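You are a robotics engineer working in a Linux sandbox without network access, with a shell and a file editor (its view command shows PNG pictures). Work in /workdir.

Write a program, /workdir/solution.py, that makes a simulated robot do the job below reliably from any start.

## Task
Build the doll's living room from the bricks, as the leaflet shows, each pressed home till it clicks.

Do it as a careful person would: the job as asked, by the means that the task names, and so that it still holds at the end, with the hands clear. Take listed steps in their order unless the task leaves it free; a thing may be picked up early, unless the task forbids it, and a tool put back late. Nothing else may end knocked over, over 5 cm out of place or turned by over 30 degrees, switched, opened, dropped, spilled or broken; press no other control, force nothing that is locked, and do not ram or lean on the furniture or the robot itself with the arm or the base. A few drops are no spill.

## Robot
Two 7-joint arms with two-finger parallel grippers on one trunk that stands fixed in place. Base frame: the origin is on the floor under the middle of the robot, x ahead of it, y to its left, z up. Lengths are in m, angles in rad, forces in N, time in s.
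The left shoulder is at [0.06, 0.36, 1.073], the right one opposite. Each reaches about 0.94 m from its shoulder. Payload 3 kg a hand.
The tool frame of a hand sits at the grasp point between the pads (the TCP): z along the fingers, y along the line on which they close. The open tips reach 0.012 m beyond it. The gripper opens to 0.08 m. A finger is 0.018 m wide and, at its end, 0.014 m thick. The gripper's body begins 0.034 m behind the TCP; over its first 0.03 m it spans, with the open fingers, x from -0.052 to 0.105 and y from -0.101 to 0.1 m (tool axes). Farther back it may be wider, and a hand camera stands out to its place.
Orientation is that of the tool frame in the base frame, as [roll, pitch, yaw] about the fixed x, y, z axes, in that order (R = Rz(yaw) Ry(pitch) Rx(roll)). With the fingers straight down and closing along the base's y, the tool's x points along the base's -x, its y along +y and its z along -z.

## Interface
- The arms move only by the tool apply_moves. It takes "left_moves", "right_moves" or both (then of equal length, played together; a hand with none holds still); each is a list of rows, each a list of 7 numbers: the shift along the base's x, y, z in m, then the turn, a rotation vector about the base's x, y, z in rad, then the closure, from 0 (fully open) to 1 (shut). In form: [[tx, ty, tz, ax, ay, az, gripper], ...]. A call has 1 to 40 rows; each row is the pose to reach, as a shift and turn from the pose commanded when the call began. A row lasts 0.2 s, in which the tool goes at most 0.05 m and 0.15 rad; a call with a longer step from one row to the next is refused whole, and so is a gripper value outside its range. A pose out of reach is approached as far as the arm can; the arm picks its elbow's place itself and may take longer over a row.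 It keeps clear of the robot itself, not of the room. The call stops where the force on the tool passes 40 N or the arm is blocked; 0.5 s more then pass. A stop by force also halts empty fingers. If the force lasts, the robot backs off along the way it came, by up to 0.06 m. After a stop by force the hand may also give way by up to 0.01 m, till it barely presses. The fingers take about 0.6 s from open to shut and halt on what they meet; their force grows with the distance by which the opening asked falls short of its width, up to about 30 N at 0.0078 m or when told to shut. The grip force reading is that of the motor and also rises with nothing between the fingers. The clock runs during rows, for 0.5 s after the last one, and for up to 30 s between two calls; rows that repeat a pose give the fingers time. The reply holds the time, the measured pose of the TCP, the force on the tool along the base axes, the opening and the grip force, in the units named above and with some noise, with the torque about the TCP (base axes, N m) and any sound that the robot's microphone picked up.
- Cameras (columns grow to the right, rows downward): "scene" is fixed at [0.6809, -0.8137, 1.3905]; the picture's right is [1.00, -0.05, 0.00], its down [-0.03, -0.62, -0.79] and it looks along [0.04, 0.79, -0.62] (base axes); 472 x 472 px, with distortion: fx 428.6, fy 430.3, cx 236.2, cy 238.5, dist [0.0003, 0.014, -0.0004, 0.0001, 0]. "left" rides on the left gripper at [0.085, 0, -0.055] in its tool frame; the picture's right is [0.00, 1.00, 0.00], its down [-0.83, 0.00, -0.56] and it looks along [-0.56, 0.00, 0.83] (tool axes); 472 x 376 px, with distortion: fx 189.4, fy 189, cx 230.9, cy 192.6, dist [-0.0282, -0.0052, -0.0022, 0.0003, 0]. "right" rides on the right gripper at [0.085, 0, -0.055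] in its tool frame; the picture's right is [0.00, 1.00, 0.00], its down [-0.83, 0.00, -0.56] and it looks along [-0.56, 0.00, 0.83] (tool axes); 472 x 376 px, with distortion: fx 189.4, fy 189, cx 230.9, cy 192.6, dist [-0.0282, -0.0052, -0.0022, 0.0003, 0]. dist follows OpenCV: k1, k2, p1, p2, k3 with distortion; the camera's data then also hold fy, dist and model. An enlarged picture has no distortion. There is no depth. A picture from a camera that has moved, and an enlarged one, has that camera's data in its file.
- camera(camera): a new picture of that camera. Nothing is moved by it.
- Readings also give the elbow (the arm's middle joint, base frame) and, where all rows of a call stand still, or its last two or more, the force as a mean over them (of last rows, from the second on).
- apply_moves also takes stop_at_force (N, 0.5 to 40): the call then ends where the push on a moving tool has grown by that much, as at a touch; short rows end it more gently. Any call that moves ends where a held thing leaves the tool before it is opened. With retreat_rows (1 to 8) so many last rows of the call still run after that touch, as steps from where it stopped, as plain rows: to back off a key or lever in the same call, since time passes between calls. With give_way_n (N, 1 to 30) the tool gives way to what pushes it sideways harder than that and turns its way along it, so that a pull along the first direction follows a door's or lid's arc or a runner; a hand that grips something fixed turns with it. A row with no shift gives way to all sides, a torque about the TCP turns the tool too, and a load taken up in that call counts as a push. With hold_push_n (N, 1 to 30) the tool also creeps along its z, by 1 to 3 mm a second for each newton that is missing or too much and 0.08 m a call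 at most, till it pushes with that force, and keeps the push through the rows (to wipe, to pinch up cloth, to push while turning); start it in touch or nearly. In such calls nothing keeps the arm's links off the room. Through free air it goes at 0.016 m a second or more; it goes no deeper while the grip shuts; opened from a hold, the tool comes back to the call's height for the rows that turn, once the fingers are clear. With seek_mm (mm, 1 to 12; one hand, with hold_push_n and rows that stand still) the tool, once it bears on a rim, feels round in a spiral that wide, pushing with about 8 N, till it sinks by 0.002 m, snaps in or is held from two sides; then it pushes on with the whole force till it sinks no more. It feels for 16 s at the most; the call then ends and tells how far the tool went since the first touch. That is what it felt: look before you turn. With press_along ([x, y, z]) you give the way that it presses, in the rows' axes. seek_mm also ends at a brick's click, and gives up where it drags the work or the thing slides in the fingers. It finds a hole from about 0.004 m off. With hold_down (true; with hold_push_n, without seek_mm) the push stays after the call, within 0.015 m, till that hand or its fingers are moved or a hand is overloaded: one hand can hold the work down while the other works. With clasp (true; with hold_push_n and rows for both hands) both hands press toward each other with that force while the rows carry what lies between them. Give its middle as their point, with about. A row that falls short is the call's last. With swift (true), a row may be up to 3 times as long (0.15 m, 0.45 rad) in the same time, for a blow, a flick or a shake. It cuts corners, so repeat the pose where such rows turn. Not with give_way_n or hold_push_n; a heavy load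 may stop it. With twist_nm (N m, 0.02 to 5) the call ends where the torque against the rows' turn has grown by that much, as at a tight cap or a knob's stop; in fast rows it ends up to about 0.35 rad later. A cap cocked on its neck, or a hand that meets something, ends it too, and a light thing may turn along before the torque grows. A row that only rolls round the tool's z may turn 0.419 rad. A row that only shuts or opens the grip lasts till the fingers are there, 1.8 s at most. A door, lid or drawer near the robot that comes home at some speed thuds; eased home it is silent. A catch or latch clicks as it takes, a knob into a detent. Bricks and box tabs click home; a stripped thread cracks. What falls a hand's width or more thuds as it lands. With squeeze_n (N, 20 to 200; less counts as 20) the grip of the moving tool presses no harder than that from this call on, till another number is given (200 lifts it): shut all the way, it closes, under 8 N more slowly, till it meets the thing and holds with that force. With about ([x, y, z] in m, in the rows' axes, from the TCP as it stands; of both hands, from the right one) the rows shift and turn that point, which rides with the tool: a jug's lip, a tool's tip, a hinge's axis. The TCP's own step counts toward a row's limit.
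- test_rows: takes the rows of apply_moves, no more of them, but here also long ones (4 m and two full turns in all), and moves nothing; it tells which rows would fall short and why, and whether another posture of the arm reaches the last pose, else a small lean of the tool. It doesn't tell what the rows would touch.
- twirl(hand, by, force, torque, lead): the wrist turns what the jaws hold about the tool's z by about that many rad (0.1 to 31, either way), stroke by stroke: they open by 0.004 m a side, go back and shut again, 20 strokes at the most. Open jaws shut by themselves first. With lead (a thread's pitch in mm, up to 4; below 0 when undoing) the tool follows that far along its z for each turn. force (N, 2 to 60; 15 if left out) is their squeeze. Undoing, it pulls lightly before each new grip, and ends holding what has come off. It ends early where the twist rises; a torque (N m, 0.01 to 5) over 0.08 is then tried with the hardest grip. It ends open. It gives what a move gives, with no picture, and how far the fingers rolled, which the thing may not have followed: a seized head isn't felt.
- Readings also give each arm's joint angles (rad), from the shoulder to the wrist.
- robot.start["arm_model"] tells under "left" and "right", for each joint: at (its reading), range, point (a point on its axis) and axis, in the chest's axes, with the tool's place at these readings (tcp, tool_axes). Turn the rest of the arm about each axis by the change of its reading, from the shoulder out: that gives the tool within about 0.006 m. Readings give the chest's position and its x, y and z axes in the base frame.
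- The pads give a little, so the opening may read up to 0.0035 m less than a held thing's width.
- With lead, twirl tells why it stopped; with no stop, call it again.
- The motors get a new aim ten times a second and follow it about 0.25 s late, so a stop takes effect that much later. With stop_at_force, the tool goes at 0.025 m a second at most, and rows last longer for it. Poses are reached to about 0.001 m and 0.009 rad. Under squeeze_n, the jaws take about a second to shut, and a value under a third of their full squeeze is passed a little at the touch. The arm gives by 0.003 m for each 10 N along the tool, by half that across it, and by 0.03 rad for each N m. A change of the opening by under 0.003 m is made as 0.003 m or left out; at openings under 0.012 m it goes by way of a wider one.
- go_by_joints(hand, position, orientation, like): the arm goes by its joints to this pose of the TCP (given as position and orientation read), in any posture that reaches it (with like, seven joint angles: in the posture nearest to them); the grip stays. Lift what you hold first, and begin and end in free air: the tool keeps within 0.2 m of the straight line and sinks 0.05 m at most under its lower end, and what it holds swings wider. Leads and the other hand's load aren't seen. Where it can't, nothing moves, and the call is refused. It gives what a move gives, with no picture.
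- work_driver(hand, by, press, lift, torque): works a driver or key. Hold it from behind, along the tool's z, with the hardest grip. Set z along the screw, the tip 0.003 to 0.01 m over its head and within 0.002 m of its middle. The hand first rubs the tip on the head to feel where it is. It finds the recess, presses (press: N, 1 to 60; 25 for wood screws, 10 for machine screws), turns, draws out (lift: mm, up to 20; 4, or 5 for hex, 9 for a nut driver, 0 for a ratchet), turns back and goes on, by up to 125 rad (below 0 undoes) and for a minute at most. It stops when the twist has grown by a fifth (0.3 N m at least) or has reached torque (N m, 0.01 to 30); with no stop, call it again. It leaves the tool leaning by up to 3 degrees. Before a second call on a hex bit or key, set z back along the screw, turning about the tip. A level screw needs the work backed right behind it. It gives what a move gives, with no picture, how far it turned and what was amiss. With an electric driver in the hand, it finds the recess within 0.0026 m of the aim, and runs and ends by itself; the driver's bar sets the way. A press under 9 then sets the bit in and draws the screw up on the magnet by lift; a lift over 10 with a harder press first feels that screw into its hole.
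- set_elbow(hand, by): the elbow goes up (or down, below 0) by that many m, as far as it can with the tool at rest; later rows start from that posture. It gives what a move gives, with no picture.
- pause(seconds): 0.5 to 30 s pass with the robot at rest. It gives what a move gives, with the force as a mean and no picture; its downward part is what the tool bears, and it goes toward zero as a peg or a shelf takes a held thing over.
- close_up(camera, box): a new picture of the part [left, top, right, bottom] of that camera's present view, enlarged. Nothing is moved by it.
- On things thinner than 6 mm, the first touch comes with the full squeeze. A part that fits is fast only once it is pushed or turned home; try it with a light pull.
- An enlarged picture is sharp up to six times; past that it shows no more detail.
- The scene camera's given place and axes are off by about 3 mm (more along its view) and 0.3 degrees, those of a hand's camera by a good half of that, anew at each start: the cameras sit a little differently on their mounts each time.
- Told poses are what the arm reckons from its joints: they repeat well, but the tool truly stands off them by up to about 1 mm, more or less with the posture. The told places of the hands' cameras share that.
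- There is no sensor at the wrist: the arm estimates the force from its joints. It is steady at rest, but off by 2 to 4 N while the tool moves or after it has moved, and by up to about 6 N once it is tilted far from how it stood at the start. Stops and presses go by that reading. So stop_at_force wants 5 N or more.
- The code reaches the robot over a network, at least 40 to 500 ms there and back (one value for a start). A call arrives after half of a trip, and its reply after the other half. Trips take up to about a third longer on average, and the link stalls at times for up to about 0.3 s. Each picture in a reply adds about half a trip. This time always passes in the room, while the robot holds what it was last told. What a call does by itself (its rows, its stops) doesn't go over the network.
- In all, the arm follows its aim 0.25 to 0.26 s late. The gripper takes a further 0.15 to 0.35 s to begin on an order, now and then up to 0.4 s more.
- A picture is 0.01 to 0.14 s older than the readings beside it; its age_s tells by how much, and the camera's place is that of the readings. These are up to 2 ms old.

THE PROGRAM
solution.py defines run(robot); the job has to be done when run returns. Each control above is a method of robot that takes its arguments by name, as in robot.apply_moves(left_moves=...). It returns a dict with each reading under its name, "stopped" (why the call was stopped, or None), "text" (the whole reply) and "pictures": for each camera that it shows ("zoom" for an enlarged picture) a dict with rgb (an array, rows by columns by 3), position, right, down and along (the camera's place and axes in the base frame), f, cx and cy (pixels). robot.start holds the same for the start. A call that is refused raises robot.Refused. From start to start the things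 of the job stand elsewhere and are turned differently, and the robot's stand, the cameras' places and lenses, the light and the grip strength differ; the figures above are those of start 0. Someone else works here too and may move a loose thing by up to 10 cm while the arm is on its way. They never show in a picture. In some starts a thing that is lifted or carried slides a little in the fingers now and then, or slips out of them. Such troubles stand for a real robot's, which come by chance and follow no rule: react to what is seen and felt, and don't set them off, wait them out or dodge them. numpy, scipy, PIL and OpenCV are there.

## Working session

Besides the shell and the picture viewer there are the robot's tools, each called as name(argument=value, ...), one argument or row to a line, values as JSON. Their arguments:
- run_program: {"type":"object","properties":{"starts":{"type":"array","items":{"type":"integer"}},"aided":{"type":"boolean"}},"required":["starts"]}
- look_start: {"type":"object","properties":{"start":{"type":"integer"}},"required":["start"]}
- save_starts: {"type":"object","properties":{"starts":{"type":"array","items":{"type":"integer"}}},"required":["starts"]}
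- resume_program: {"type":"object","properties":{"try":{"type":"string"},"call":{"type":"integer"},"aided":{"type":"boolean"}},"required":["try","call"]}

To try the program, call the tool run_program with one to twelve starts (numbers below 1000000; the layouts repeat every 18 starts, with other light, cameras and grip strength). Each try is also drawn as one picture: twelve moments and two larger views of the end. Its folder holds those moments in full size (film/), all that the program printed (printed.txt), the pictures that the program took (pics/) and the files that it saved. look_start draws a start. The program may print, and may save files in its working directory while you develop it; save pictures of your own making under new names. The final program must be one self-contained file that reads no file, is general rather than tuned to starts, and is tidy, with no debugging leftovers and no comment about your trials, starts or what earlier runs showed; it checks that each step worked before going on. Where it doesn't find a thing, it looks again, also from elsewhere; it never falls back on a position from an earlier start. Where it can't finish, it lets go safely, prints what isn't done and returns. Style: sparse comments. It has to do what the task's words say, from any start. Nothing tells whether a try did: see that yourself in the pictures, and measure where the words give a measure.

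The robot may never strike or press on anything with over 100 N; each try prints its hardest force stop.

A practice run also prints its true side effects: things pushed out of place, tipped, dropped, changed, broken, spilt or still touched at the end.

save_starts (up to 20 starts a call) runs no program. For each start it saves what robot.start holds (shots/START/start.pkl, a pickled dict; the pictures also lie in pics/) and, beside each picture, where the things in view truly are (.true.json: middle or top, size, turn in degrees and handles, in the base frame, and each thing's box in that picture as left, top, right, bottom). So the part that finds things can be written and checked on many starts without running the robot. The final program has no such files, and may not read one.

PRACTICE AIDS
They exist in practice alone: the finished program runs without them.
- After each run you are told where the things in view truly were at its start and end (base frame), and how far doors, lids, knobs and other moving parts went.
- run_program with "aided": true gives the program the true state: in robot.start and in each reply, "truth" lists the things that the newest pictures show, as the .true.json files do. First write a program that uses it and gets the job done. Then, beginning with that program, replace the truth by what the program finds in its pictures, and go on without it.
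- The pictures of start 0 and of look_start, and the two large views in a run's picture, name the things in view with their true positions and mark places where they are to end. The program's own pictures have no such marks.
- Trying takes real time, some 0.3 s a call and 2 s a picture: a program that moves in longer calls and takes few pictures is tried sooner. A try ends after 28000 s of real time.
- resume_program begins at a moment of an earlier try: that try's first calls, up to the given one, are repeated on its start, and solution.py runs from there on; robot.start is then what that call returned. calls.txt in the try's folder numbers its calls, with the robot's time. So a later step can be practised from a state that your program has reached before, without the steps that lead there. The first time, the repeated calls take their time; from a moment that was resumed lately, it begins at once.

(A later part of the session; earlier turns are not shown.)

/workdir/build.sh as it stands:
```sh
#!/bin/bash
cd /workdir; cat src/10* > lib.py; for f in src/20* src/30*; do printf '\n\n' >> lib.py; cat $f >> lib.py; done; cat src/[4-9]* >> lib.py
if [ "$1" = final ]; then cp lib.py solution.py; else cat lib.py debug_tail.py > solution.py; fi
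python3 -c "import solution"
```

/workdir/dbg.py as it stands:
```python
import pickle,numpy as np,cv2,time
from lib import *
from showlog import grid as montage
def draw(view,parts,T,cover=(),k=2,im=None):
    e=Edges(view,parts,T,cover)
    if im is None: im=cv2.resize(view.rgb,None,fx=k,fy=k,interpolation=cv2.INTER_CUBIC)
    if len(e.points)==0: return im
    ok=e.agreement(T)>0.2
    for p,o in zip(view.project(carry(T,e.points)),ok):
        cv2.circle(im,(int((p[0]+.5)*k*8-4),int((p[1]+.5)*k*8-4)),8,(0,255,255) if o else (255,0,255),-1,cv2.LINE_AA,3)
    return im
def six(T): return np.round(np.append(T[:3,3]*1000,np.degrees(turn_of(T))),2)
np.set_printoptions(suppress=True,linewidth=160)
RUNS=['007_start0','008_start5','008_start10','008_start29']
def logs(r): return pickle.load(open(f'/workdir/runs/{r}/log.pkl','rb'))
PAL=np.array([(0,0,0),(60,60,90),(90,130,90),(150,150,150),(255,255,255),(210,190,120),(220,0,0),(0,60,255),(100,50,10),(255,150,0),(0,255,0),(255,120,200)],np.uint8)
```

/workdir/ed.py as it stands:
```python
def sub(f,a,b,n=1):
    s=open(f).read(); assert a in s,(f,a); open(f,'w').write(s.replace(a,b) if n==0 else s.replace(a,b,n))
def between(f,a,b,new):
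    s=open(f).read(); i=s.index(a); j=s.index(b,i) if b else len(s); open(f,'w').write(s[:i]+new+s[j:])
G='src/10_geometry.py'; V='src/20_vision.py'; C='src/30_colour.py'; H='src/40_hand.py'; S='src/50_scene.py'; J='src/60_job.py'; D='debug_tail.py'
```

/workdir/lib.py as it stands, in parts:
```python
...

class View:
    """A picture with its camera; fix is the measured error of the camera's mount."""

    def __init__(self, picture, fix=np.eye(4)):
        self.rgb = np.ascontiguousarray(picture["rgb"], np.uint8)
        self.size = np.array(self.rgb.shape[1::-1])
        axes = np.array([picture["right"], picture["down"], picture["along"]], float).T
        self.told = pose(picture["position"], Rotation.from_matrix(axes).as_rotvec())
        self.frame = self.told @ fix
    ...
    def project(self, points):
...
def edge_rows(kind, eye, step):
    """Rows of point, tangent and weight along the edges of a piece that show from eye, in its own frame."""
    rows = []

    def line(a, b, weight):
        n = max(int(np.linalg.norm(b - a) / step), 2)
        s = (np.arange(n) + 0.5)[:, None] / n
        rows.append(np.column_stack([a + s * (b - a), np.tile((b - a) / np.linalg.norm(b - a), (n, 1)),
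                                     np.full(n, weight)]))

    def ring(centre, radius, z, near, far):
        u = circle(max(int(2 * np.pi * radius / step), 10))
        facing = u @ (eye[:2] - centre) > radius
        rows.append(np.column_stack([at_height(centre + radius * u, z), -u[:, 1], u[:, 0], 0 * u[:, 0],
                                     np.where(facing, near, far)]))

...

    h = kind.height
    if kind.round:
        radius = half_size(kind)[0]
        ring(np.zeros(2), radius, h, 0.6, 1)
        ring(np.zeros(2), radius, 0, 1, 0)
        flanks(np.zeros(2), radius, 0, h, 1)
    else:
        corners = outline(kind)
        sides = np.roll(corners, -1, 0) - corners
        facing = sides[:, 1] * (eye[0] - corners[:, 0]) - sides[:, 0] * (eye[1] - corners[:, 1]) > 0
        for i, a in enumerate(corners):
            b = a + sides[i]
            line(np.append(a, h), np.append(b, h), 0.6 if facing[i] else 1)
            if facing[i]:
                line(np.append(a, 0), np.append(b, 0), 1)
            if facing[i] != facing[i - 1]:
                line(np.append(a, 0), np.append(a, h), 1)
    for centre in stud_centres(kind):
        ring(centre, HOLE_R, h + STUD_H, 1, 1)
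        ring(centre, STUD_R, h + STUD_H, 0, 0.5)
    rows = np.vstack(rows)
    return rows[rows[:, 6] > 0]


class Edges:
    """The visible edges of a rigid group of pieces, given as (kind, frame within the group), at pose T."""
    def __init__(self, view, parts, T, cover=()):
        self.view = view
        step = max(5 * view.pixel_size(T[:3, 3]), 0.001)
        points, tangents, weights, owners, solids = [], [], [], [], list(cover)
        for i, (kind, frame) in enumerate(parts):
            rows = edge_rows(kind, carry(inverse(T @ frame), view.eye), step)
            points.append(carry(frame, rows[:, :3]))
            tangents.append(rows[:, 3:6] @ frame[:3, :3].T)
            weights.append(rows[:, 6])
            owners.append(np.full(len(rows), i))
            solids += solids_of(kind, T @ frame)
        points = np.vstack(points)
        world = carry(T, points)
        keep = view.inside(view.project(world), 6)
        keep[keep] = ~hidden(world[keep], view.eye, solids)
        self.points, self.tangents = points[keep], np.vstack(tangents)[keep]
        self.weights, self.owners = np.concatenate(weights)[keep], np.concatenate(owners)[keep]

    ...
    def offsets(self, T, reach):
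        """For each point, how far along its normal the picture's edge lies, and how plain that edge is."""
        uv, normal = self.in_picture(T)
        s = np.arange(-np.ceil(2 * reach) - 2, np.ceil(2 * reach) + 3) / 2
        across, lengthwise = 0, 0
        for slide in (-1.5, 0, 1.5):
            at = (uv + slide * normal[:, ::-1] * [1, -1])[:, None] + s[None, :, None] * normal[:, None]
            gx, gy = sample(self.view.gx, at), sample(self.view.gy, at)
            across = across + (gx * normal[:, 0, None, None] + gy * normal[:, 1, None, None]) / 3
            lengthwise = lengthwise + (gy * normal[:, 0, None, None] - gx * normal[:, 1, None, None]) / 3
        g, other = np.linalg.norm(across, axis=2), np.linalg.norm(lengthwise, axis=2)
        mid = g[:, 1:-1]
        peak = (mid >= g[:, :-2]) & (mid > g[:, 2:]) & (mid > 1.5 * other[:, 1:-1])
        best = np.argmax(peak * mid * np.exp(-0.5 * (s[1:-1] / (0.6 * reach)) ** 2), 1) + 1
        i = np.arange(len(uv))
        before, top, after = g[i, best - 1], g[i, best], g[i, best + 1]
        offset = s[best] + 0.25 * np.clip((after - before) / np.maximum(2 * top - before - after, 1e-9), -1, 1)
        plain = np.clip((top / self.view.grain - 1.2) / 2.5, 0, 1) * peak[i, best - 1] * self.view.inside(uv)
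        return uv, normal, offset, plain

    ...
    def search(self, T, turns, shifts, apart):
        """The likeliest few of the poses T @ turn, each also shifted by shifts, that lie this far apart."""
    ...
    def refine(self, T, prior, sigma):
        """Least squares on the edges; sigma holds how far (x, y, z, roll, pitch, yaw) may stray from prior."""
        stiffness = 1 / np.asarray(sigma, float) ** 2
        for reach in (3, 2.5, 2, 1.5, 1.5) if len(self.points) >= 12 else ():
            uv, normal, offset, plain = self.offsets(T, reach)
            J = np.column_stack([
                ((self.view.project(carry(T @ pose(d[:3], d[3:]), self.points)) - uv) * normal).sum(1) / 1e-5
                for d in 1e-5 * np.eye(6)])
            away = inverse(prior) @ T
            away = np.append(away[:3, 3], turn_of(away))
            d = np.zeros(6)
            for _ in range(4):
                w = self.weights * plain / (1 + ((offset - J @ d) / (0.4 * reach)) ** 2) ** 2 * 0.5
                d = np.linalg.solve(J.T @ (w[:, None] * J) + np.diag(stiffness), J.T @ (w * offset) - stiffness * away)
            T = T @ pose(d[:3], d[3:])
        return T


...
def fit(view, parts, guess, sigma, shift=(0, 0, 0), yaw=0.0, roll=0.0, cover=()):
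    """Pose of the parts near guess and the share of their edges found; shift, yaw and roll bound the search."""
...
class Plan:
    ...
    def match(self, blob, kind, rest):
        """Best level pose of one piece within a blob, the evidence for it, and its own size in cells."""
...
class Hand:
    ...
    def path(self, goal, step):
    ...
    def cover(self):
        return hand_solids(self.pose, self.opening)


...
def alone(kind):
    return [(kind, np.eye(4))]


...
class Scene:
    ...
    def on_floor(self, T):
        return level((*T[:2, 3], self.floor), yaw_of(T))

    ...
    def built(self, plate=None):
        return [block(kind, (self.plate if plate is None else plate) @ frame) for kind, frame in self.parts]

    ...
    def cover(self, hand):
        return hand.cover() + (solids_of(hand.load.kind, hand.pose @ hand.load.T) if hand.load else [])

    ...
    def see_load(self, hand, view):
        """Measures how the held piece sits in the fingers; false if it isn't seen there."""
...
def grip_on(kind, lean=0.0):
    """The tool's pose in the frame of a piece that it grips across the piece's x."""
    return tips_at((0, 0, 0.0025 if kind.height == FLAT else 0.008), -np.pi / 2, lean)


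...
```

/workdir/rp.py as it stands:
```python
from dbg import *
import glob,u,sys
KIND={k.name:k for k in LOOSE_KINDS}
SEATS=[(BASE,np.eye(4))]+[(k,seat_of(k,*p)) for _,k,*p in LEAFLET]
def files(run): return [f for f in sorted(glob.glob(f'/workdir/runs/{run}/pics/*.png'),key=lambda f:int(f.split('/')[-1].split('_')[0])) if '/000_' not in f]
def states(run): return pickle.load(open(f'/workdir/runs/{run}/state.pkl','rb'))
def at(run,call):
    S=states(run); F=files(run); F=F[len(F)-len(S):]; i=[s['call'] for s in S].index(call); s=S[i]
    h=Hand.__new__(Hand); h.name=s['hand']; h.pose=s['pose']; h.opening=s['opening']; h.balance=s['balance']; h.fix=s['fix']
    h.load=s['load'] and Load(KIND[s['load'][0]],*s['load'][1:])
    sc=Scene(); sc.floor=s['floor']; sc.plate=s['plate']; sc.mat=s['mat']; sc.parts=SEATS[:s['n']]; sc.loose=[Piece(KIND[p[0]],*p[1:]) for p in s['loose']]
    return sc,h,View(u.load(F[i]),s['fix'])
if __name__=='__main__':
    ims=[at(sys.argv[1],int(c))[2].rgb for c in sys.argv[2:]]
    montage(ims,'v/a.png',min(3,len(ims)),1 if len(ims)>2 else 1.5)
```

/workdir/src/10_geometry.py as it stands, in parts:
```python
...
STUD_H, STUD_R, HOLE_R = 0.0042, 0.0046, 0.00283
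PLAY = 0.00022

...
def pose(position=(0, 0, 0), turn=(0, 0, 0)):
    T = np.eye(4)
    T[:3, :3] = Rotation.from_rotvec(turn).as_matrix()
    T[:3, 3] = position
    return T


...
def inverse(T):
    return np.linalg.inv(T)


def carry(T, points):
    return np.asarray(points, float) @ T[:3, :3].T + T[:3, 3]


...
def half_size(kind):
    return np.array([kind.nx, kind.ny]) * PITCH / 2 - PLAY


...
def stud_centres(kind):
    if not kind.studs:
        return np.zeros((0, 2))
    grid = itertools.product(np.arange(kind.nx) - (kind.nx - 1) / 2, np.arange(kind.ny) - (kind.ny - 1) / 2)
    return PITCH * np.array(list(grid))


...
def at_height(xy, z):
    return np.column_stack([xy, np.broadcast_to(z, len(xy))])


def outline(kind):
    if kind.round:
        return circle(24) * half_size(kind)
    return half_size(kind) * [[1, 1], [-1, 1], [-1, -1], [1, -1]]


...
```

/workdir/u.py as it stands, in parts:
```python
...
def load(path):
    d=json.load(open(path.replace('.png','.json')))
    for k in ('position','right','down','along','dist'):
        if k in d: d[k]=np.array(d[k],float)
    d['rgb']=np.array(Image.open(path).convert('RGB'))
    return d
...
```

View /workdir/v/a.png

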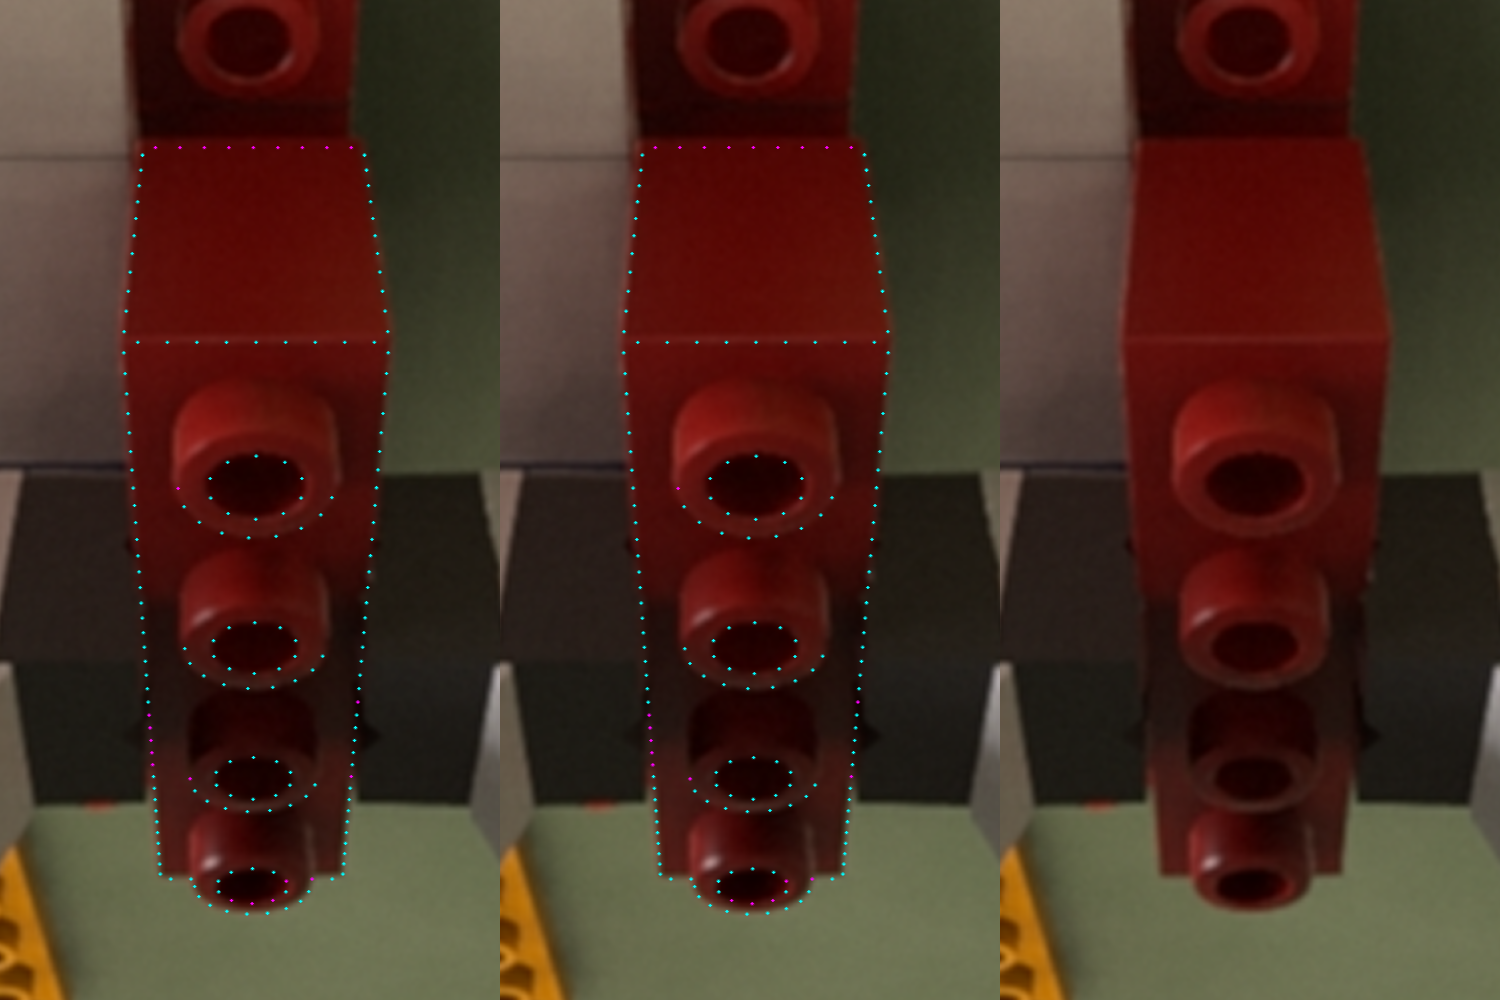

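```bash
cd /workdir && cat > cases.py <<'E'
import re,numpy as np,sys,pickle
def cases(runs):
  for run in runs:
    z=None; cur=None; pressing=False
    for l in open(f'runs/{run}/log.txt'):
        m=re.match(r'\s*([\d.]+) #(\d+) (.*)',l)
        if not m: continue
        c=int(m[2]); r=m[3].strip()
        if r.startswith('add ====='): name=r[13:r.index('[')]
        elif r.startswith('mv'):
            q=re.search(r'mv (\w).*-> \[(.*?), (.*?), (.*?)\] F \[(.*?), (.*?), (.*?)\]',r); z=float(q[4])*1000; h=q[1]
            if pressing and cur: cur['p'].append((z,float(q[7]),'click' in r))
        elif r.startswith('line_up =>'): cur=dict(run=run,name=name,h=h,c=c,z=z,off=np.array(r[16:-1].replace('|','').split(),float),p=[]); pressing=True
        elif r.startswith('press =>') and cur:
            pressing=False; p=cur['p']; cur['click']=click=any(x[2] for x in p)
            zend=[x for x in p if x[2]][0][0] if click else p[1][0]
            cur['true']=cur['z']-zend+(0 if click else 4.2)
            if click or 'tile' not in name: yield cur
            cur=None
E
cat > t13.py <<'E'
from rp import *
from cases import cases
import os
RUNS=['011_start10','011_start101','011_start102','011_start103','011_start104','011_start105']
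if not os.path.exists('/tmp/cases.pkl'):
    out=[]
    for c in cases(RUNS):
        sc,h,v=at(c['run'],c['c']); out.append((c,sc,h,v.rgb,v.told,v.focal,v.centre))
    pickle.dump(out,open('/tmp/cases.pkl','wb'))
res={}
for c,sc,h,rgb,told,f,ce in pickle.load(open('/tmp/cases.pkl','rb')):
    v=View(dict(rgb=rgb,position=told[:3,3],right=told[:3,0],down=told[:3,1],along=told[:3,2],f=f[0],fy=f[1],cx=ce[0],cy=ce[1]),h.fix)
    ok=sc.see_load(h,v); T,s=fit(v,sc.parts,sc.on_floor(sc.plate),(0.01,0.01,0.003,0.003,0.003,0.3),(0.003,0.003,0),0.02,cover=sc.cover(h))
    kind,seat=SEATS[len(sc.parts)]
    off=six(inverse(T@seat)@h.pose@h.load.T)
    res.setdefault(kind.name+(' S' if not c['click'] else ''),[]).append((off[2]-c['true'],c['off'][2]-c['true'],off[0],off[1]))
    if '-v' in sys.argv and (not c['click'] or '1x4' in kind.name): print(c['run'],c['c'],kind.name,c['click'],off[:3],'err %.1f'%(off[2]-c['true']),six(grip_on(kind)@h.load.T))
for k,r in res.items(): r=np.array(r); print(k.ljust(22),len(r),'err %.2f +- %.2f (was %.2f +- %.2f)'%(r[:,0].mean(),r[:,0].std(),r[:,1].mean(),r[:,1].std()),' x %.2f +- %.2f y %.2f +- %.2f'%(r[:,2].mean(),r[:,2].std(),r[:,3].mean(),r[:,3].std()))
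E
time python3 t13.py -v
```

```text
011_start10 373 red 1x4 brick False [0.02 0.34 5.38] err -0.8 [-0.03 -0.18  2.02 -0.13 -0.   -0.03]
011_start10 410 red 1x4 brick False [ 0.27 -0.02  4.57] err -0.7 [-0.08 -0.02  1.49 -0.02  0.   -0.1 ]
011_start10 469 red 1x4 brick False [-0.11 -0.4   4.81] err -1.7 [-0.01  0.83  2.09 -0.04 -0.02 -0.04]
011_start10 501 red 1x4 brick False [-0.15 -0.26  5.25] err -1.3 [-0.12  0.91  2.09 -0.05 -0.04  0.21]
011_start101 56 red 2x3 brick False [-0.18  0.52  5.52] err -0.6 [ 0.05 -1.09  0.7   0.22 -0.08 -0.3 ]
011_start101 390 red 1x4 brick False [0.53 0.13 5.66] err -1.2 [ 0.05 -1.36  0.12 -0.02  0.18  0.08]
011_start101 451 red 1x4 brick False [ 0.09 -0.13  5.58] err -0.6 [ 0.02 -1.15 -0.84 -0.03  0.15  0.01]
011_start101 510 red 1x4 brick False [-0.25  0.1   6.46] err -1.2 [ 0.05 -1.58  0.04 -0.04  0.08  0.04]
011_start101 569 red 1x4 brick False [-0.14  0.16  6.13] err -0.9 [ 0.04 -1.29 -0.51 -0.07  0.1   0.03]
011_start101 635 red 1x4 brick True [0.57 0.28 5.58] err 0.2 [0.16 0.03 0.56 0.12 0.17 0.14]
011_start101 657 red 1x4 brick True [0.25 0.04 6.04] err 0.0 [ 0.12  0.92 -0.64  0.15  0.09  0.57]
011_start102 363 red 1x4 brick True [-0.13 -0.14  6.14] err -0.2 [ 0.12 -0.37  0.71 -0.08  0.02 -0.12]
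011_start102 387 red 1x4 brick True [-0.31 -0.44  6.09] err -0.3 [-0.   -0.17 -0.3  -0.29  0.12  0.04]
011_start103 315 red 1x4 brick True [0.09 0.36 5.4 ] err 0.0 [-0.14  0.02  1.   -0.31  0.05 -0.05]
011_start103 335 red 1x4 brick True [-0.16 -0.03  5.31] err -0.1 [-0.22  0.92  1.66 -0.1   0.07  0.35]
011_start104 411 red 1x4 brick False [-0.14  0.48  5.57] err -1.3 [ 0.21 -0.71  0.24 -0.06  0.06 -0.3 ]
011_start104 472 red 1x4 brick False [0.2  0.34 5.91] err -1.7 [ 0.21 -1.35 -0.26 -0.02  0.01 -0.19]
011_start104 534 red 1x4 brick False [0.35 0.19 6.03] err -1.5 [ 0.26 -1.42 -2.67 -0.14  0.01 -0.15]
011_start104 597 red 1x4 brick False [0.03 0.51 5.46] err -1.2 [ 0.25 -1.09  0.3  -0.09 -0.04 -0.13]
011_start104 644 red 1x4 brick False [-0.07 -0.08  5.66] err -0.9 [ 0.31 -1.47  0.54 -0.03  0.08  0.01]
011_start104 704 red 1x4 brick False [-0.17 -0.54  5.68] err -1.2 [ 0.2  -1.13 -1.89  0.06  0.03 -0.26]
011_start105 86 red 2x3 brick False [ 0.38 -0.84  5.47] err -0.0 [ 0.07 -0.2   0.28  0.17 -0.15  0.52]
red 2x3 brick          42 err -0.21 +- 0.25 (was -0.20 +- 0.26)  x -0.05 +- 0.28 y -0.03 +- 0.32
red 1x4 brick S        14 err -1.17 +- 0.32 (was -1.11 +- 0.32)  x 0.03 +- 0.22 y 0.06 +- 0.31
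brown 2x2 brick        4 err -1.02 +- 0.66 (was -1.02 +- 0.66)  x -0.09 +- 0.33 y 0.15 +- 0.34
white 2x2 brick        8 err -0.05 +- 0.18 (was -0.04 +- 0.18)  x 0.08 +- 0.26 y 0.12 +- 0.20
orange 2x6 plate       4 err -0.62 +- 0.25 (was -0.62 +- 0.25)  x 0.05 +- 0.46 y 0.07 +- 0.16
green round brick      4 err -0.34 +- 0.55 (was -0.32 +- 0.54)  x 0.08 +- 0.27 y 0.11 +- 0.06
red 2x3 brick S        2 err -0.31 +- 0.28 (was -0.30 +- 0.28)  x 0.10 +- 0.28 y -0.16 +- 0.68
red 1x4 brick          6 err -0.06 +- 0.16 (was -0.04 +- 0.16)  x 0.05 +- 0.29 y 0.01 +- 0.27
real	0m39.535s
user	0m38.608s
sys	0m0.595s
```

```bash
cd /workdir && cp -r src src_011 && python3 - <<'E'
from ed import *
sub(V,'''    """Rows of point, tangent and weight along the edges of a piece that show from eye, in its own frame."""''','''    """Rows of point, tangent, weight and trust along the edges of a piece that show from eye, in its own frame."""''')
sub(V,'''    rows = np.vstack(rows)
    return rows[rows[:, 6] > 0]''','''    # The points of one edge share its bias, so a long edge is trusted no more than a short one.
    rows = np.vstack([np.column_stack([edge, edge[:, 6] * min(1, KK / len(edge))]) for edge in rows])
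    return rows[rows[:, 6] > 0]''')
sub(V,"            weights.append(rows[:, 6])","            weights.append(rows[:, 6:])")
sub(V,"        self.weights, self.owners = np.concatenate(weights)[keep], np.concatenate(owners)[keep]","        (self.weights, self.trust), self.owners = np.vstack(weights)[keep].T, np.concatenate(owners)[keep]")
sub(V,"w = self.weights * plain / (1 + ((offset - J @ d) / (0.4 * reach)) ** 2) ** 2 * 0.5","w = self.trust * plain / (1 + ((offset - J @ d) / (0.4 * reach)) ** 2) ** 2 * 0.5")
sub(V,"class View:","import os\nKK = float(os.environ.get('KK', 8))\nclass View:")
E
./build.sh; (KK=8 python3 t13.py -v > /tmp/a8 &  KK=4 python3 t13.py > /tmp/a4; wait); cat /tmp/a8 /tmp/a4
```

```text
011_start10 373 red 1x4 brick False [-0.02  0.87  5.67] err -0.5 [-0.05  0.37  2.34 -0.1   0.   -0.04]
011_start10 410 red 1x4 brick False [0.21 0.93 5.21] err -0.1 [-0.14  0.92  2.11 -0.05  0.02 -0.08]
011_start10 469 red 1x4 brick False [-0.17 -0.1   5.02] err -1.5 [-0.07  1.14  2.31 -0.04 -0.02 -0.1 ]
011_start10 501 red 1x4 brick False [-0.13 -0.29  5.23] err -1.4 [-0.1   0.9   2.08 -0.06 -0.03  0.2 ]
011_start101 56 red 2x3 brick False [-0.16  0.63  5.63] err -0.5 [ 0.04 -1.02  0.75  0.17 -0.08 -0.32]
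011_start101 390 red 1x4 brick False [0.5  1.43 6.33] err -0.6 [ 0.04 -0.08  0.83 -0.01  0.13  0.2 ]
011_start101 451 red 1x4 brick False [0.08 1.32 6.44] err 0.2 [ 0.03  0.31  0.06 -0.02  0.1   0.08]
011_start101 510 red 1x4 brick False [-0.23  1.52  7.21] err -0.5 [ 0.09 -0.18  0.84 -0.02  0.04  0.24]
011_start101 569 red 1x4 brick False [-0.14  0.5   6.29] err -0.7 [ 0.05 -0.95 -0.31 -0.07  0.08  0.09]
011_start101 635 red 1x4 brick True [0.53 0.4  5.63] err 0.2 [0.14 0.19 0.66 0.11 0.17 0.23]
011_start101 657 red 1x4 brick True [0.33 0.01 6.01] err 0.0 [ 0.17  0.87 -0.69  0.12  0.09  0.7 ]
011_start102 363 red 1x4 brick True [-0.12 -0.09  6.16] err -0.1 [ 0.13 -0.29  0.76 -0.09  0.01 -0.11]
011_start102 387 red 1x4 brick True [-0.27 -0.4   6.12] err -0.3 [ 0.   -0.16 -0.28 -0.29  0.12  0.05]
011_start103 315 red 1x4 brick True [0.06 0.44 5.44] err 0.0 [-0.17  0.1   1.06 -0.3   0.05  0.02]
011_start103 335 red 1x4 brick True [-0.15 -0.06  5.3 ] err -0.1 [-0.21  0.91  1.65 -0.1   0.06  0.35]
011_start104 411 red 1x4 brick False [-0.25  1.52  6.14] err -0.8 [ 0.1   0.34  0.85 -0.06  0.06 -0.38]
011_start104 472 red 1x4 brick False [0.09 1.73 6.78] err -0.8 [ 0.1   0.02  0.61 -0.06  0.03 -0.32]
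011_start104 534 red 1x4 brick False [0.17 1.43 6.75] err -0.7 [ 0.11 -0.15 -1.92 -0.11  0.   -0.14]
011_start104 597 red 1x4 brick False [0.01 1.87 6.3 ] err -0.4 [ 0.22  0.26  1.14 -0.1  -0.03  0.12]
011_start104 644 red 1x4 brick False [-0.1   0.95  6.21] err -0.4 [ 0.3  -0.42  1.15 -0.    0.05  0.09]
011_start104 704 red 1x4 brick False [-0.2  -0.48  5.68] err -1.2 [ 0.19 -1.02 -1.82  0.05  0.04 -0.29]
011_start105 86 red 2x3 brick False [ 0.4  -0.84  5.47] err -0.0 [ 0.06 -0.22  0.27  0.14 -0.14  0.56]
red 2x3 brick          42 err -0.20 +- 0.25 (was -0.20 +- 0.26)  x -0.04 +- 0.28 y -0.01 +- 0.30
red 1x4 brick S        14 err -0.67 +- 0.45 (was -1.11 +- 0.32)  x -0.01 +- 0.20 y 0.94 +- 0.74
brown 2x2 brick        4 err -1.06 +- 0.69 (was -1.02 +- 0.66)  x -0.00 +- 0.36 y 0.23 +- 0.35
white 2x2 brick        8 err 0.01 +- 0.26 (was -0.04 +- 0.18)  x 0.08 +- 0.27 y 0.02 +- 0.25
orange 2x6 plate       4 err -0.50 +- 0.23 (was -0.62 +- 0.25)  x -0.01 +- 0.46 y -0.07 +- 0.19
green round brick      4 err -0.07 +- 0.55 (was -0.32 +- 0.54)  x 0.07 +- 0.27 y 0.39 +- 0.02
red 2x3 brick S        2 err -0.25 +- 0.22 (was -0.30 +- 0.28)  x 0.12 +- 0.28 y -0.10 +- 0.73
red 1x4 brick          6 err -0.04 +- 0.16 (was -0.04 +- 0.16)  x 0.06 +- 0.28 y 0.05 +- 0.29
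red 2x3 brick          42 err -0.19 +- 0.26 (was -0.20 +- 0.26)  x -0.03 +- 0.28 y -0.01 +- 0.30
red 1x4 brick S        14 err -0.63 +- 0.47 (was -1.11 +- 0.32)  x -0.01 +- 0.20 y 1.02 +- 0.75
brown 2x2 brick        4 err -1.00 +- 0.71 (was -1.02 +- 0.66)  x -0.07 +- 0.41 y 0.18 +- 0.40
white 2x2 brick        8 err 0.02 +- 0.26 (was -0.04 +- 0.18)  x 0.08 +- 0.26 y 0.03 +- 0.26
orange 2x6 plate       4 err -0.56 +- 0.23 (was -0.62 +- 0.25)  x -0.00 +- 0.47 y 0.04 +- 0.14
green round brick      4 err 0.01 +- 0.60 (was -0.32 +- 0.54)  x 0.06 +- 0.27 y 0.44 +- 0.04
red 2x3 brick S        2 err -0.26 +- 0.20 (was -0.30 +- 0.28)  x 0.12 +- 0.28 y -0.09 +- 0.73
red 1x4 brick          6 err -0.04 +- 0.15 (was -0.04 +- 0.16)  x 0.07 +- 0.28 y 0.06 +- 0.28
```

```bash
cd /workdir && cat > t14.py <<'E'
from rp import *
res={}
for c,sc,h,rgb,told,f,ce in pickle.load(open('/tmp/cases.pkl','rb')):
    v=View(dict(rgb=rgb,position=told[:3,3],right=told[:3,0],down=told[:3,1],along=told[:3,2],f=f[0],fy=f[1],cx=ce[0],cy=ce[1]),h.fix)
    ok=sc.see_load(h,v); kind=h.load.kind
    if kind.round: continue
    T=h.pose@h.load.T; e=Edges(v,alone(kind),T,h.cover()+sc.built())
    uv,n,off,plain=e.offsets(T,3); p=e.points; hs=half_size(kind); H=kind.height
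    def res_of(m,d):
        m=m&(plain>0.5)
        if m.sum()<3: return np.nan
        J=((v.project(carry(T,p+1e-5*d))-uv)*n).sum(1)/1e-5
        return np.median(off[m]/J[m])*1000
    side=(abs(abs(p[:,0])-hs[0])<1e-6)&(abs(p[:,2]-H)<1e-6); sx=np.sign(p[:,:1])*[1,0,0]
    w=(res_of(side&(p[:,0]>0),sx)+res_of(side&(p[:,0]<0),sx))/2
    ns=np.sign(carry(inverse(T),v.eye)[1])
    top=res_of((abs(p[:,1]*ns-hs[1])<1e-6)&(abs(p[:,2]-H)<1e-6),np.array([0,ns,0]))
    bot=res_of((abs(p[:,1]*ns-hs[1])<1e-6)&(abs(p[:,2])<1e-6),np.array([0,ns,0]))
    far=res_of((abs(-p[:,1]*ns-hs[1])<1e-6)&(abs(p[:,2]-H)<1e-6),np.array([0,-ns,0]))
    sc_=stud_centres(kind); d=p[:,None,:2]-sc_[None]; i=np.linalg.norm(d,axis=2).argmin(1); d=d[np.arange(len(p)),i]; r=np.linalg.norm(d,axis=1); u=np.column_stack([d/r[:,None],0*r])
    st=p[:,2]>H+0.001
    hole=res_of(st&(r<0.0035)&(abs(u[:,0])>0.7),u); holen=res_of(st&(r<0.0035)&(u[:,1]*ns>0.7),u); holef=res_of(st&(r<0.0035)&(-u[:,1]*ns>0.7),u); rim=res_of(st&(r>0.004),u)
    res.setdefault((kind.name,c['run']),[]).append([w,top,bot,far,hole,holen,holef,rim])
print(' '*36,'width  top   bot   far  hole  holeN holeF rim')
for k in sorted(res): print(k[0].ljust(18),k[1].ljust(14),len(res[k]),np.round(np.nanmean(res[k],0),2))
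E
python3 t14.py 2>/dev/null
```

```text
                                     width  top   bot   far  hole  holeN holeF rim
brown 2x2 brick    011_start10    1 [ 0.23 -0.17 -0.   -0.39 -0.1   0.03  0.4  -0.06]
brown 2x2 brick    011_start101   1 [-0.01 -0.09  0.02  0.03 -0.03  0.17  0.19 -0.11]
brown 2x2 brick    011_start102   1 [ 0.17 -0.2  -0.   -0.03  0.03  0.07  0.21 -0.11]
brown 2x2 brick    011_start103   1 [-0.01 -0.03  0.01 -0.16 -0.05  0.01  0.25 -0.02]
orange 2x6 plate   011_start10    1 [-0.04  0.01 -0.12 -0.53 -0.06  0.02  0.01 -0.01]
orange 2x6 plate   011_start101   1 [-0.05  0.05 -0.05 -0.42 -0.04  0.02  0.08  0.  ]
orange 2x6 plate   011_start102   1 [-0.04  0.03 -0.22 -0.31 -0.01  0.03  0.08 -0.03]
orange 2x6 plate   011_start103   1 [-0.04  0.11 -0.25 -0.65 -0.06 -0.    0.   -0.03]
red 1x4 brick      011_start10    4 [-0.1   0.25  0.01 -0.36 -0.09 -0.03  0.09  0.06]
red 1x4 brick      011_start101   6 [-0.06  0.06  0.15 -0.76 -0.08 -0.02  0.04  0.06]
red 1x4 brick      011_start102   2 [-0.05  0.16 -0.02 -0.19 -0.02 -0.01  0.13 -0.  ]
red 1x4 brick      011_start103   2 [-0.03  0.16 -0.02 -0.14 -0.03  0.    0.12  0.04]
red 1x4 brick      011_start104   6 [-0.08  0.21  0.18 -0.4  -0.08 -0.08  0.07  0.06]
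red 2x3 brick      011_start10    8 [ 0.06 -0.25  0.   -0.21 -0.07  0.06  0.13 -0.05]
red 2x3 brick      011_start101   8 [ 0.06 -0.22 -0.03 -0.27 -0.07  0.03  0.19 -0.05]
red 2x3 brick      011_start102   8 [ 0.03 -0.18 -0.07  0.01 -0.04  0.08  0.14 -0.05]
red 2x3 brick      011_start103   8 [ 0.03 -0.24  0.   -0.08 -0.06  0.06  0.15 -0.04]
red 2x3 brick      011_start104   6 [ 0.04 -0.18 -0.08 -0.1  -0.08  0.1   0.22 -0.02]
red 2x3 brick      011_start105   6 [ 0.05 -0.19 -0.08 -0.21 -0.1   0.04  0.02  0.01]
white 2x2 brick    011_start10    2 [ 0.04 -0.09 -0.23 -0.09 -0.1   0.02 -0.01 -0.11]
white 2x2 brick    011_start101   2 [-0.04  0.07 -0.2  -0.36 -0.07 -0.09 -0.02 -0.01]
white 2x2 brick    011_start102   2 [ 0.07  0.   -0.13  0.02 -0.04  0.08  0.09 -0.08]
white 2x2 brick    011_start103   2 [ 0.02 -0.13 -0.22 -0.05 -0.06  0.03  0.08 -0.06]
```

```bash
cd /workdir && python3 - <<'E'
from ed import *
sub(V,'''    def ring(centre, radius, z, near, far):''','''    def rounded(a, b, one, other, weight):
        """An edge between faces with these normals shows where the line of sight grazes its rounding."""
        out = one + other
        if min(one @ (eye - a), other @ (eye - a)) < 0:
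            across = np.cross(b - a, eye - a)
            out = across * (across @ out)
        inset = BEVEL * (out / np.linalg.norm(out) - one - other)
        line(a + inset, b + inset, weight)

    def ring(centre, radius, z, near, far):''')
between(V,"        corners = outline(kind)\n        sides","    for centre in stud_centres(kind):",'''        corners, up = at_height(outline(kind), 0), np.array([0, 0, 1])
        sides = np.roll(corners, -1, 0) - corners
        normals = np.cross(sides, up) / np.linalg.norm(sides, axis=1, keepdims=True)
        facing = (normals * (eye - corners)).sum(1) > 0
        for i, (a, b) in enumerate(zip(corners, corners + sides)):
            rounded(a + h * up, b + h * up, normals[i], up, 0.6 if facing[i] else 1)
            if facing[i]:
                rounded(a, b, normals[i], -up, 1)
            if facing[i] != facing[i - 1]:
                rounded(a, a + h * up, normals[i], normals[i - 1], 1)
''')
sub(V,"class View:","BEVEL = float(os.environ.get('BV', 0.0004)); RK = float(os.environ.get('RK', 0.4))\nclass View:")
sub(V,"(0.4 * reach)) ** 2) ** 2 * 0.5","(RK * reach)) ** 2) ** 2 * 0.5")
E
./build.sh; (BV=0.0004 python3 t13.py > /tmp/a8 &  BV=0.0007 python3 t13.py > /tmp/a4; wait); cat /tmp/a8 /tmp/a4;  (BV=0.0004 RK=0.7 python3 t13.py > /tmp/a8 &  BV=0.0007 RK=0.7 python3 t13.py > /tmp/a4; wait); echo; cat /tmp/a8 /tmp/a4
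```

```text
red 2x3 brick          42 err -0.05 +- 0.25 (was -0.20 +- 0.26)  x -0.06 +- 0.27 y 0.02 +- 0.40
red 1x4 brick S        14 err -0.51 +- 0.42 (was -1.11 +- 0.32)  x -0.00 +- 0.21 y 1.43 +- 0.70
brown 2x2 brick        4 err -0.60 +- 0.71 (was -1.02 +- 0.66)  x -0.05 +- 0.39 y -0.39 +- 0.36
white 2x2 brick        8 err 0.25 +- 0.29 (was -0.04 +- 0.18)  x 0.11 +- 0.27 y -0.01 +- 0.52
orange 2x6 plate       4 err -0.41 +- 0.24 (was -0.62 +- 0.25)  x 0.14 +- 0.45 y -0.20 +- 0.21
green round brick      4 err 0.09 +- 0.55 (was -0.32 +- 0.54)  x 0.08 +- 0.27 y 0.51 +- 0.06
red 2x3 brick S        2 err -0.05 +- 0.19 (was -0.30 +- 0.28)  x 0.11 +- 0.29 y -0.03 +- 1.07
red 1x4 brick          6 err 0.07 +- 0.13 (was -0.04 +- 0.16)  x 0.05 +- 0.28 y 0.38 +- 0.31
red 2x3 brick          42 err 0.07 +- 0.24 (was -0.20 +- 0.26)  x -0.07 +- 0.27 y 0.04 +- 0.53
red 1x4 brick S        14 err -0.58 +- 0.40 (was -1.11 +- 0.32)  x 0.05 +- 0.22 y 1.31 +- 0.77
brown 2x2 brick        4 err -0.22 +- 0.69 (was -1.02 +- 0.66)  x -0.06 +- 0.47 y -0.96 +- 0.39
white 2x2 brick        8 err 0.44 +- 0.27 (was -0.04 +- 0.18)  x 0.13 +- 0.26 y 0.02 +- 0.79
orange 2x6 plate       4 err -0.23 +- 0.26 (was -0.62 +- 0.25)  x 0.20 +- 0.44 y -0.36 +- 0.27
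green round brick      4 err 0.22 +- 0.55 (was -0.32 +- 0.54)  x 0.11 +- 0.28 y 0.54 +- 0.09
red 2x3 brick S        2 err 0.08 +- 0.15 (was -0.30 +- 0.28)  x 0.11 +- 0.29 y 0.02 +- 1.29
red 1x4 brick          6 err 0.14 +- 0.13 (was -0.04 +- 0.16)  x 0.07 +- 0.27 y 0.58 +- 0.32

red 2x3 brick          42 err -0.03 +- 0.24 (was -0.20 +- 0.26)  x -0.06 +- 0.27 y 0.01 +- 0.41
red 1x4 brick S        14 err -0.53 +- 0.40 (was -1.11 +- 0.32)  x 0.04 +- 0.22 y 1.39 +- 0.63
brown 2x2 brick        4 err -0.59 +- 0.70 (was -1.02 +- 0.66)  x -0.03 +- 0.40 y -0.39 +- 0.38
white 2x2 brick        8 err 0.21 +- 0.26 (was -0.04 +- 0.18)  x 0.11 +- 0.27 y -0.01 +- 0.47
orange 2x6 plate       4 err -0.37 +- 0.24 (was -0.62 +- 0.25)  x 0.14 +- 0.44 y -0.24 +- 0.24
green round brick      4 err 0.04 +- 0.59 (was -0.32 +- 0.54)  x 0.08 +- 0.29 y 0.47 +- 0.11
red 2x3 brick S        2 err 0.02 +- 0.19 (was -0.30 +- 0.28)  x 0.10 +- 0.28 y -0.06 +- 1.15
red 1x4 brick          6 err 0.03 +- 0.12 (was -0.04 +- 0.16)  x 0.05 +- 0.28 y 0.35 +- 0.29
red 2x3 brick          42 err 0.09 +- 0.24 (was -0.20 +- 0.26)  x -0.07 +- 0.27 y 0.02 +- 0.56
red 1x4 brick S        14 err -0.58 +- 0.37 (was -1.11 +- 0.32)  x 0.07 +- 0.23 y 1.42 +- 0.64
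brown 2x2 brick        4 err -0.20 +- 0.69 (was -1.02 +- 0.66)  x -0.05 +- 0.46 y -0.93 +- 0.43
white 2x2 brick        8 err 0.44 +- 0.25 (was -0.04 +- 0.18)  x 0.14 +- 0.27 y 0.03 +- 0.77
orange 2x6 plate       4 err -0.26 +- 0.26 (was -0.62 +- 0.25)  x 0.24 +- 0.44 y -0.34 +- 0.27
green round brick      4 err 0.21 +- 0.60 (was -0.32 +- 0.54)  x 0.10 +- 0.29 y 0.54 +- 0.14
red 2x3 brick S        2 err 0.17 +- 0.20 (was -0.30 +- 0.28)  x 0.09 +- 0.27 y -0.08 +- 1.41
red 1x4 brick          6 err 0.08 +- 0.12 (was -0.04 +- 0.16)  x 0.06 +- 0.27 y 0.54 +- 0.30
```

```bash
cd /workdir && python3 - <<'E'
from ed import *
sub(V,'''import os
KK = float(os.environ.get('KK', 8))
BEVEL = float(os.environ.get('BV', 0.0004)); RK = float(os.environ.get('RK', 0.4))
''','')
sub(V,"KK / len(edge)","7 / len(edge)")
sub(V,"(RK * reach)","(0.6 * reach)")
sub(G,"PLAY = 0.00022","PLAY, BEVEL = 0.00022, 0.0004")
E
./build.sh; cat > solution.py <<'E'
import numpy as np
def show(r,h='left'):
    print(r['time_s'], r[h+'_position'], r[h+'_orientation'], r[h+'_contact_force'], r[h+'_opening'], r['stopped'])
    print('\n'.join(l for l in r['text'].split('\n') if not l.startswith(('left','right','chest','time'))))
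def run(robot):
    r=robot.apply_moves(left_moves=[[0,0,-0.001,0,0,0,1]]*2); show(r)
    r=robot.apply_moves(left_moves=[[0,0,0,0,0,0,1]]*3, hold_push_n=26, seek_mm=2.5, press_along=[0,0,-1]); show(r)
    r=robot.pause(seconds=0.5); show(r)
    robot.close_up(camera='left', box=[101,153,360,359])
    r=robot.apply_moves(left_moves=[[0,0,0,0,0,0,0.7]]*3); show(r)
    r=robot.apply_moves(left_moves=[[0,0,0.01,0,0,0,0.7],[0,0,0.03,0,0,0,0.7]]); show(r)
    robot.close_up(camera='left', box=[101,153,360,359])
E
```

```text
(no output)
```

resume_program(
  try="011_start101",
  call=390,
)

```text
start 101: the program ran to its end; ended at 642 s after 7 calls; force stops 1, the hardest at 42 N; side effects: none; picture: runs/012_start101/film.png
truly, at the start (base frame, m): beige base plate middle [0.754, 0.053, 0.751], turned -94.0 degrees; red two-by-three brick middle [0.898, 0.411, 0.758], turned -94.0 degrees; red two-by-three brick middle [0.777, 0.415, 0.758], turned 88.0 degrees; red two-by-three brick middle [0.745, -0.117, 0.758], turned 84.0 degrees; red two-by-three brick middle [0.674, -0.302, 0.758], turned 85.0 degrees; red two-by-three brick middle [0.81, -0.122, 0.758], turned -94.0 degrees; red two-by-three brick middle [0.769, 0.34, 0.758], turned -92.0 degrees; blue two-by-two building tile middle [0.834, 0.346, 0.749], turned 84.0 degrees; white two-by-two building tile middle [0.739, -0.187, 0.749], turned -90.0 degrees; white two-by-two building tile middle [0.802, -0.266, 0.749], turned -97.0 degrees; blue two-by-two building tile middle [0.7, 0.243, 0.749], turned 86.0 degrees; red one-by-four brick middle [0.696, 0.322, 0.758], turned 86.0 degrees; red one-by-four brick middle [0.701, 0.416, 0.758], turned 87.0 degrees; red two-by-three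 brick middle [0.834, 0.414, 0.758], turned 90.0 degrees; red two-by-three brick middle [0.801, -0.196, 0.758], turned -92.0 degrees; white two-by-two brick middle [0.897, 0.342, 0.758], turned 87.0 degrees
truly, at the end (base frame, m): beige base plate middle [0.695, 0.031, 0.751], turned -97.0 degrees; red two-by-three brick middle [0.899, 0.411, 0.758], turned -94.0 degrees; red two-by-three brick middle [0.74, 0.074, 0.764], turned -7.0 degrees; red two-by-three brick middle [0.733, 0.01, 0.764], turned 173.0 degrees; red two-by-three brick middle [0.674, -0.302, 0.758], turned 85.0 degrees; red two-by-three brick middle [0.725, -0.053, 0.764], turned 173.0 degrees; red two-by-three brick middle [0.744, 0.106, 0.764], turned 173.0 degrees; blue two-by-two building tile middle [0.733, 0.075, 0.775], turned -7.0 degrees; white two-by-two building tile middle [0.729, 0.043, 0.775], turned -97.0 degrees; white two-by-two building tile middle [0.725, 0.011, 0.775], turned -97.0 degrees; blue two-by-two building tile middle [0.721, -0.02, 0.775], turned 83.0 degrees; red one-by-four brick middle [0.747, -0.007, 0.783], turned 83.0 degrees; red one-by-four brick middle [0.701, 0.416, 0.758], turned 87.0 degrees; red two-by-three brick middle [0.737, 0.042, 0.764], turned -7.0 degrees; red two-by-three brick middle [0.729, -0.021, 0.764], turned 173.0 degrees; white two-by-two brick middle [0.897, 0.342, 0.758], turned 87.0 degrees
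623.1 [0.7482, -0.0064, 0.7962] [3.127, 0.005, 1.45] [1.4, 1.7, -0.8] 0.0148 None
stops so far: 1, the hardest at 42 N
638.4 [0.7498, -0.0085, 0.79] [3.131, 0.005, 1.456] [-0.7, 0.3, 0.4] 0.0148 stopped in row 3 (left hand): it sank and bears again, or is held from two sides; the commanded pose is now the measured one
the left tool went since the first touch: [0.0012, -0.0016, -0.0042]
heard: click
stops so far: 1, the hardest at 42 N
stopped in row 3 (left hand): it sank and bears again, or is held from two sides; the commanded pose is now the measured one
639.5 [0.7499, -0.0086, 0.79] [3.131, 0.005, 1.456] [-1.0, 0.5, 0.0] 0.0148 None
stops so far: 1, the hardest at 42 N
641.2 [0.7501, -0.0086, 0.79] [3.131, 0.005, 1.456] [-1.1, 0.4, 1.4] 0.0238 None
stops so far: 1, the hardest at 42 N
642.2 [0.7505, -0.008, 0.8191] [3.131, 0.005, 1.456] [0.7, 1.3, -2.9] 0.0238 None
stops so far: 1, the hardest at 42 N
```

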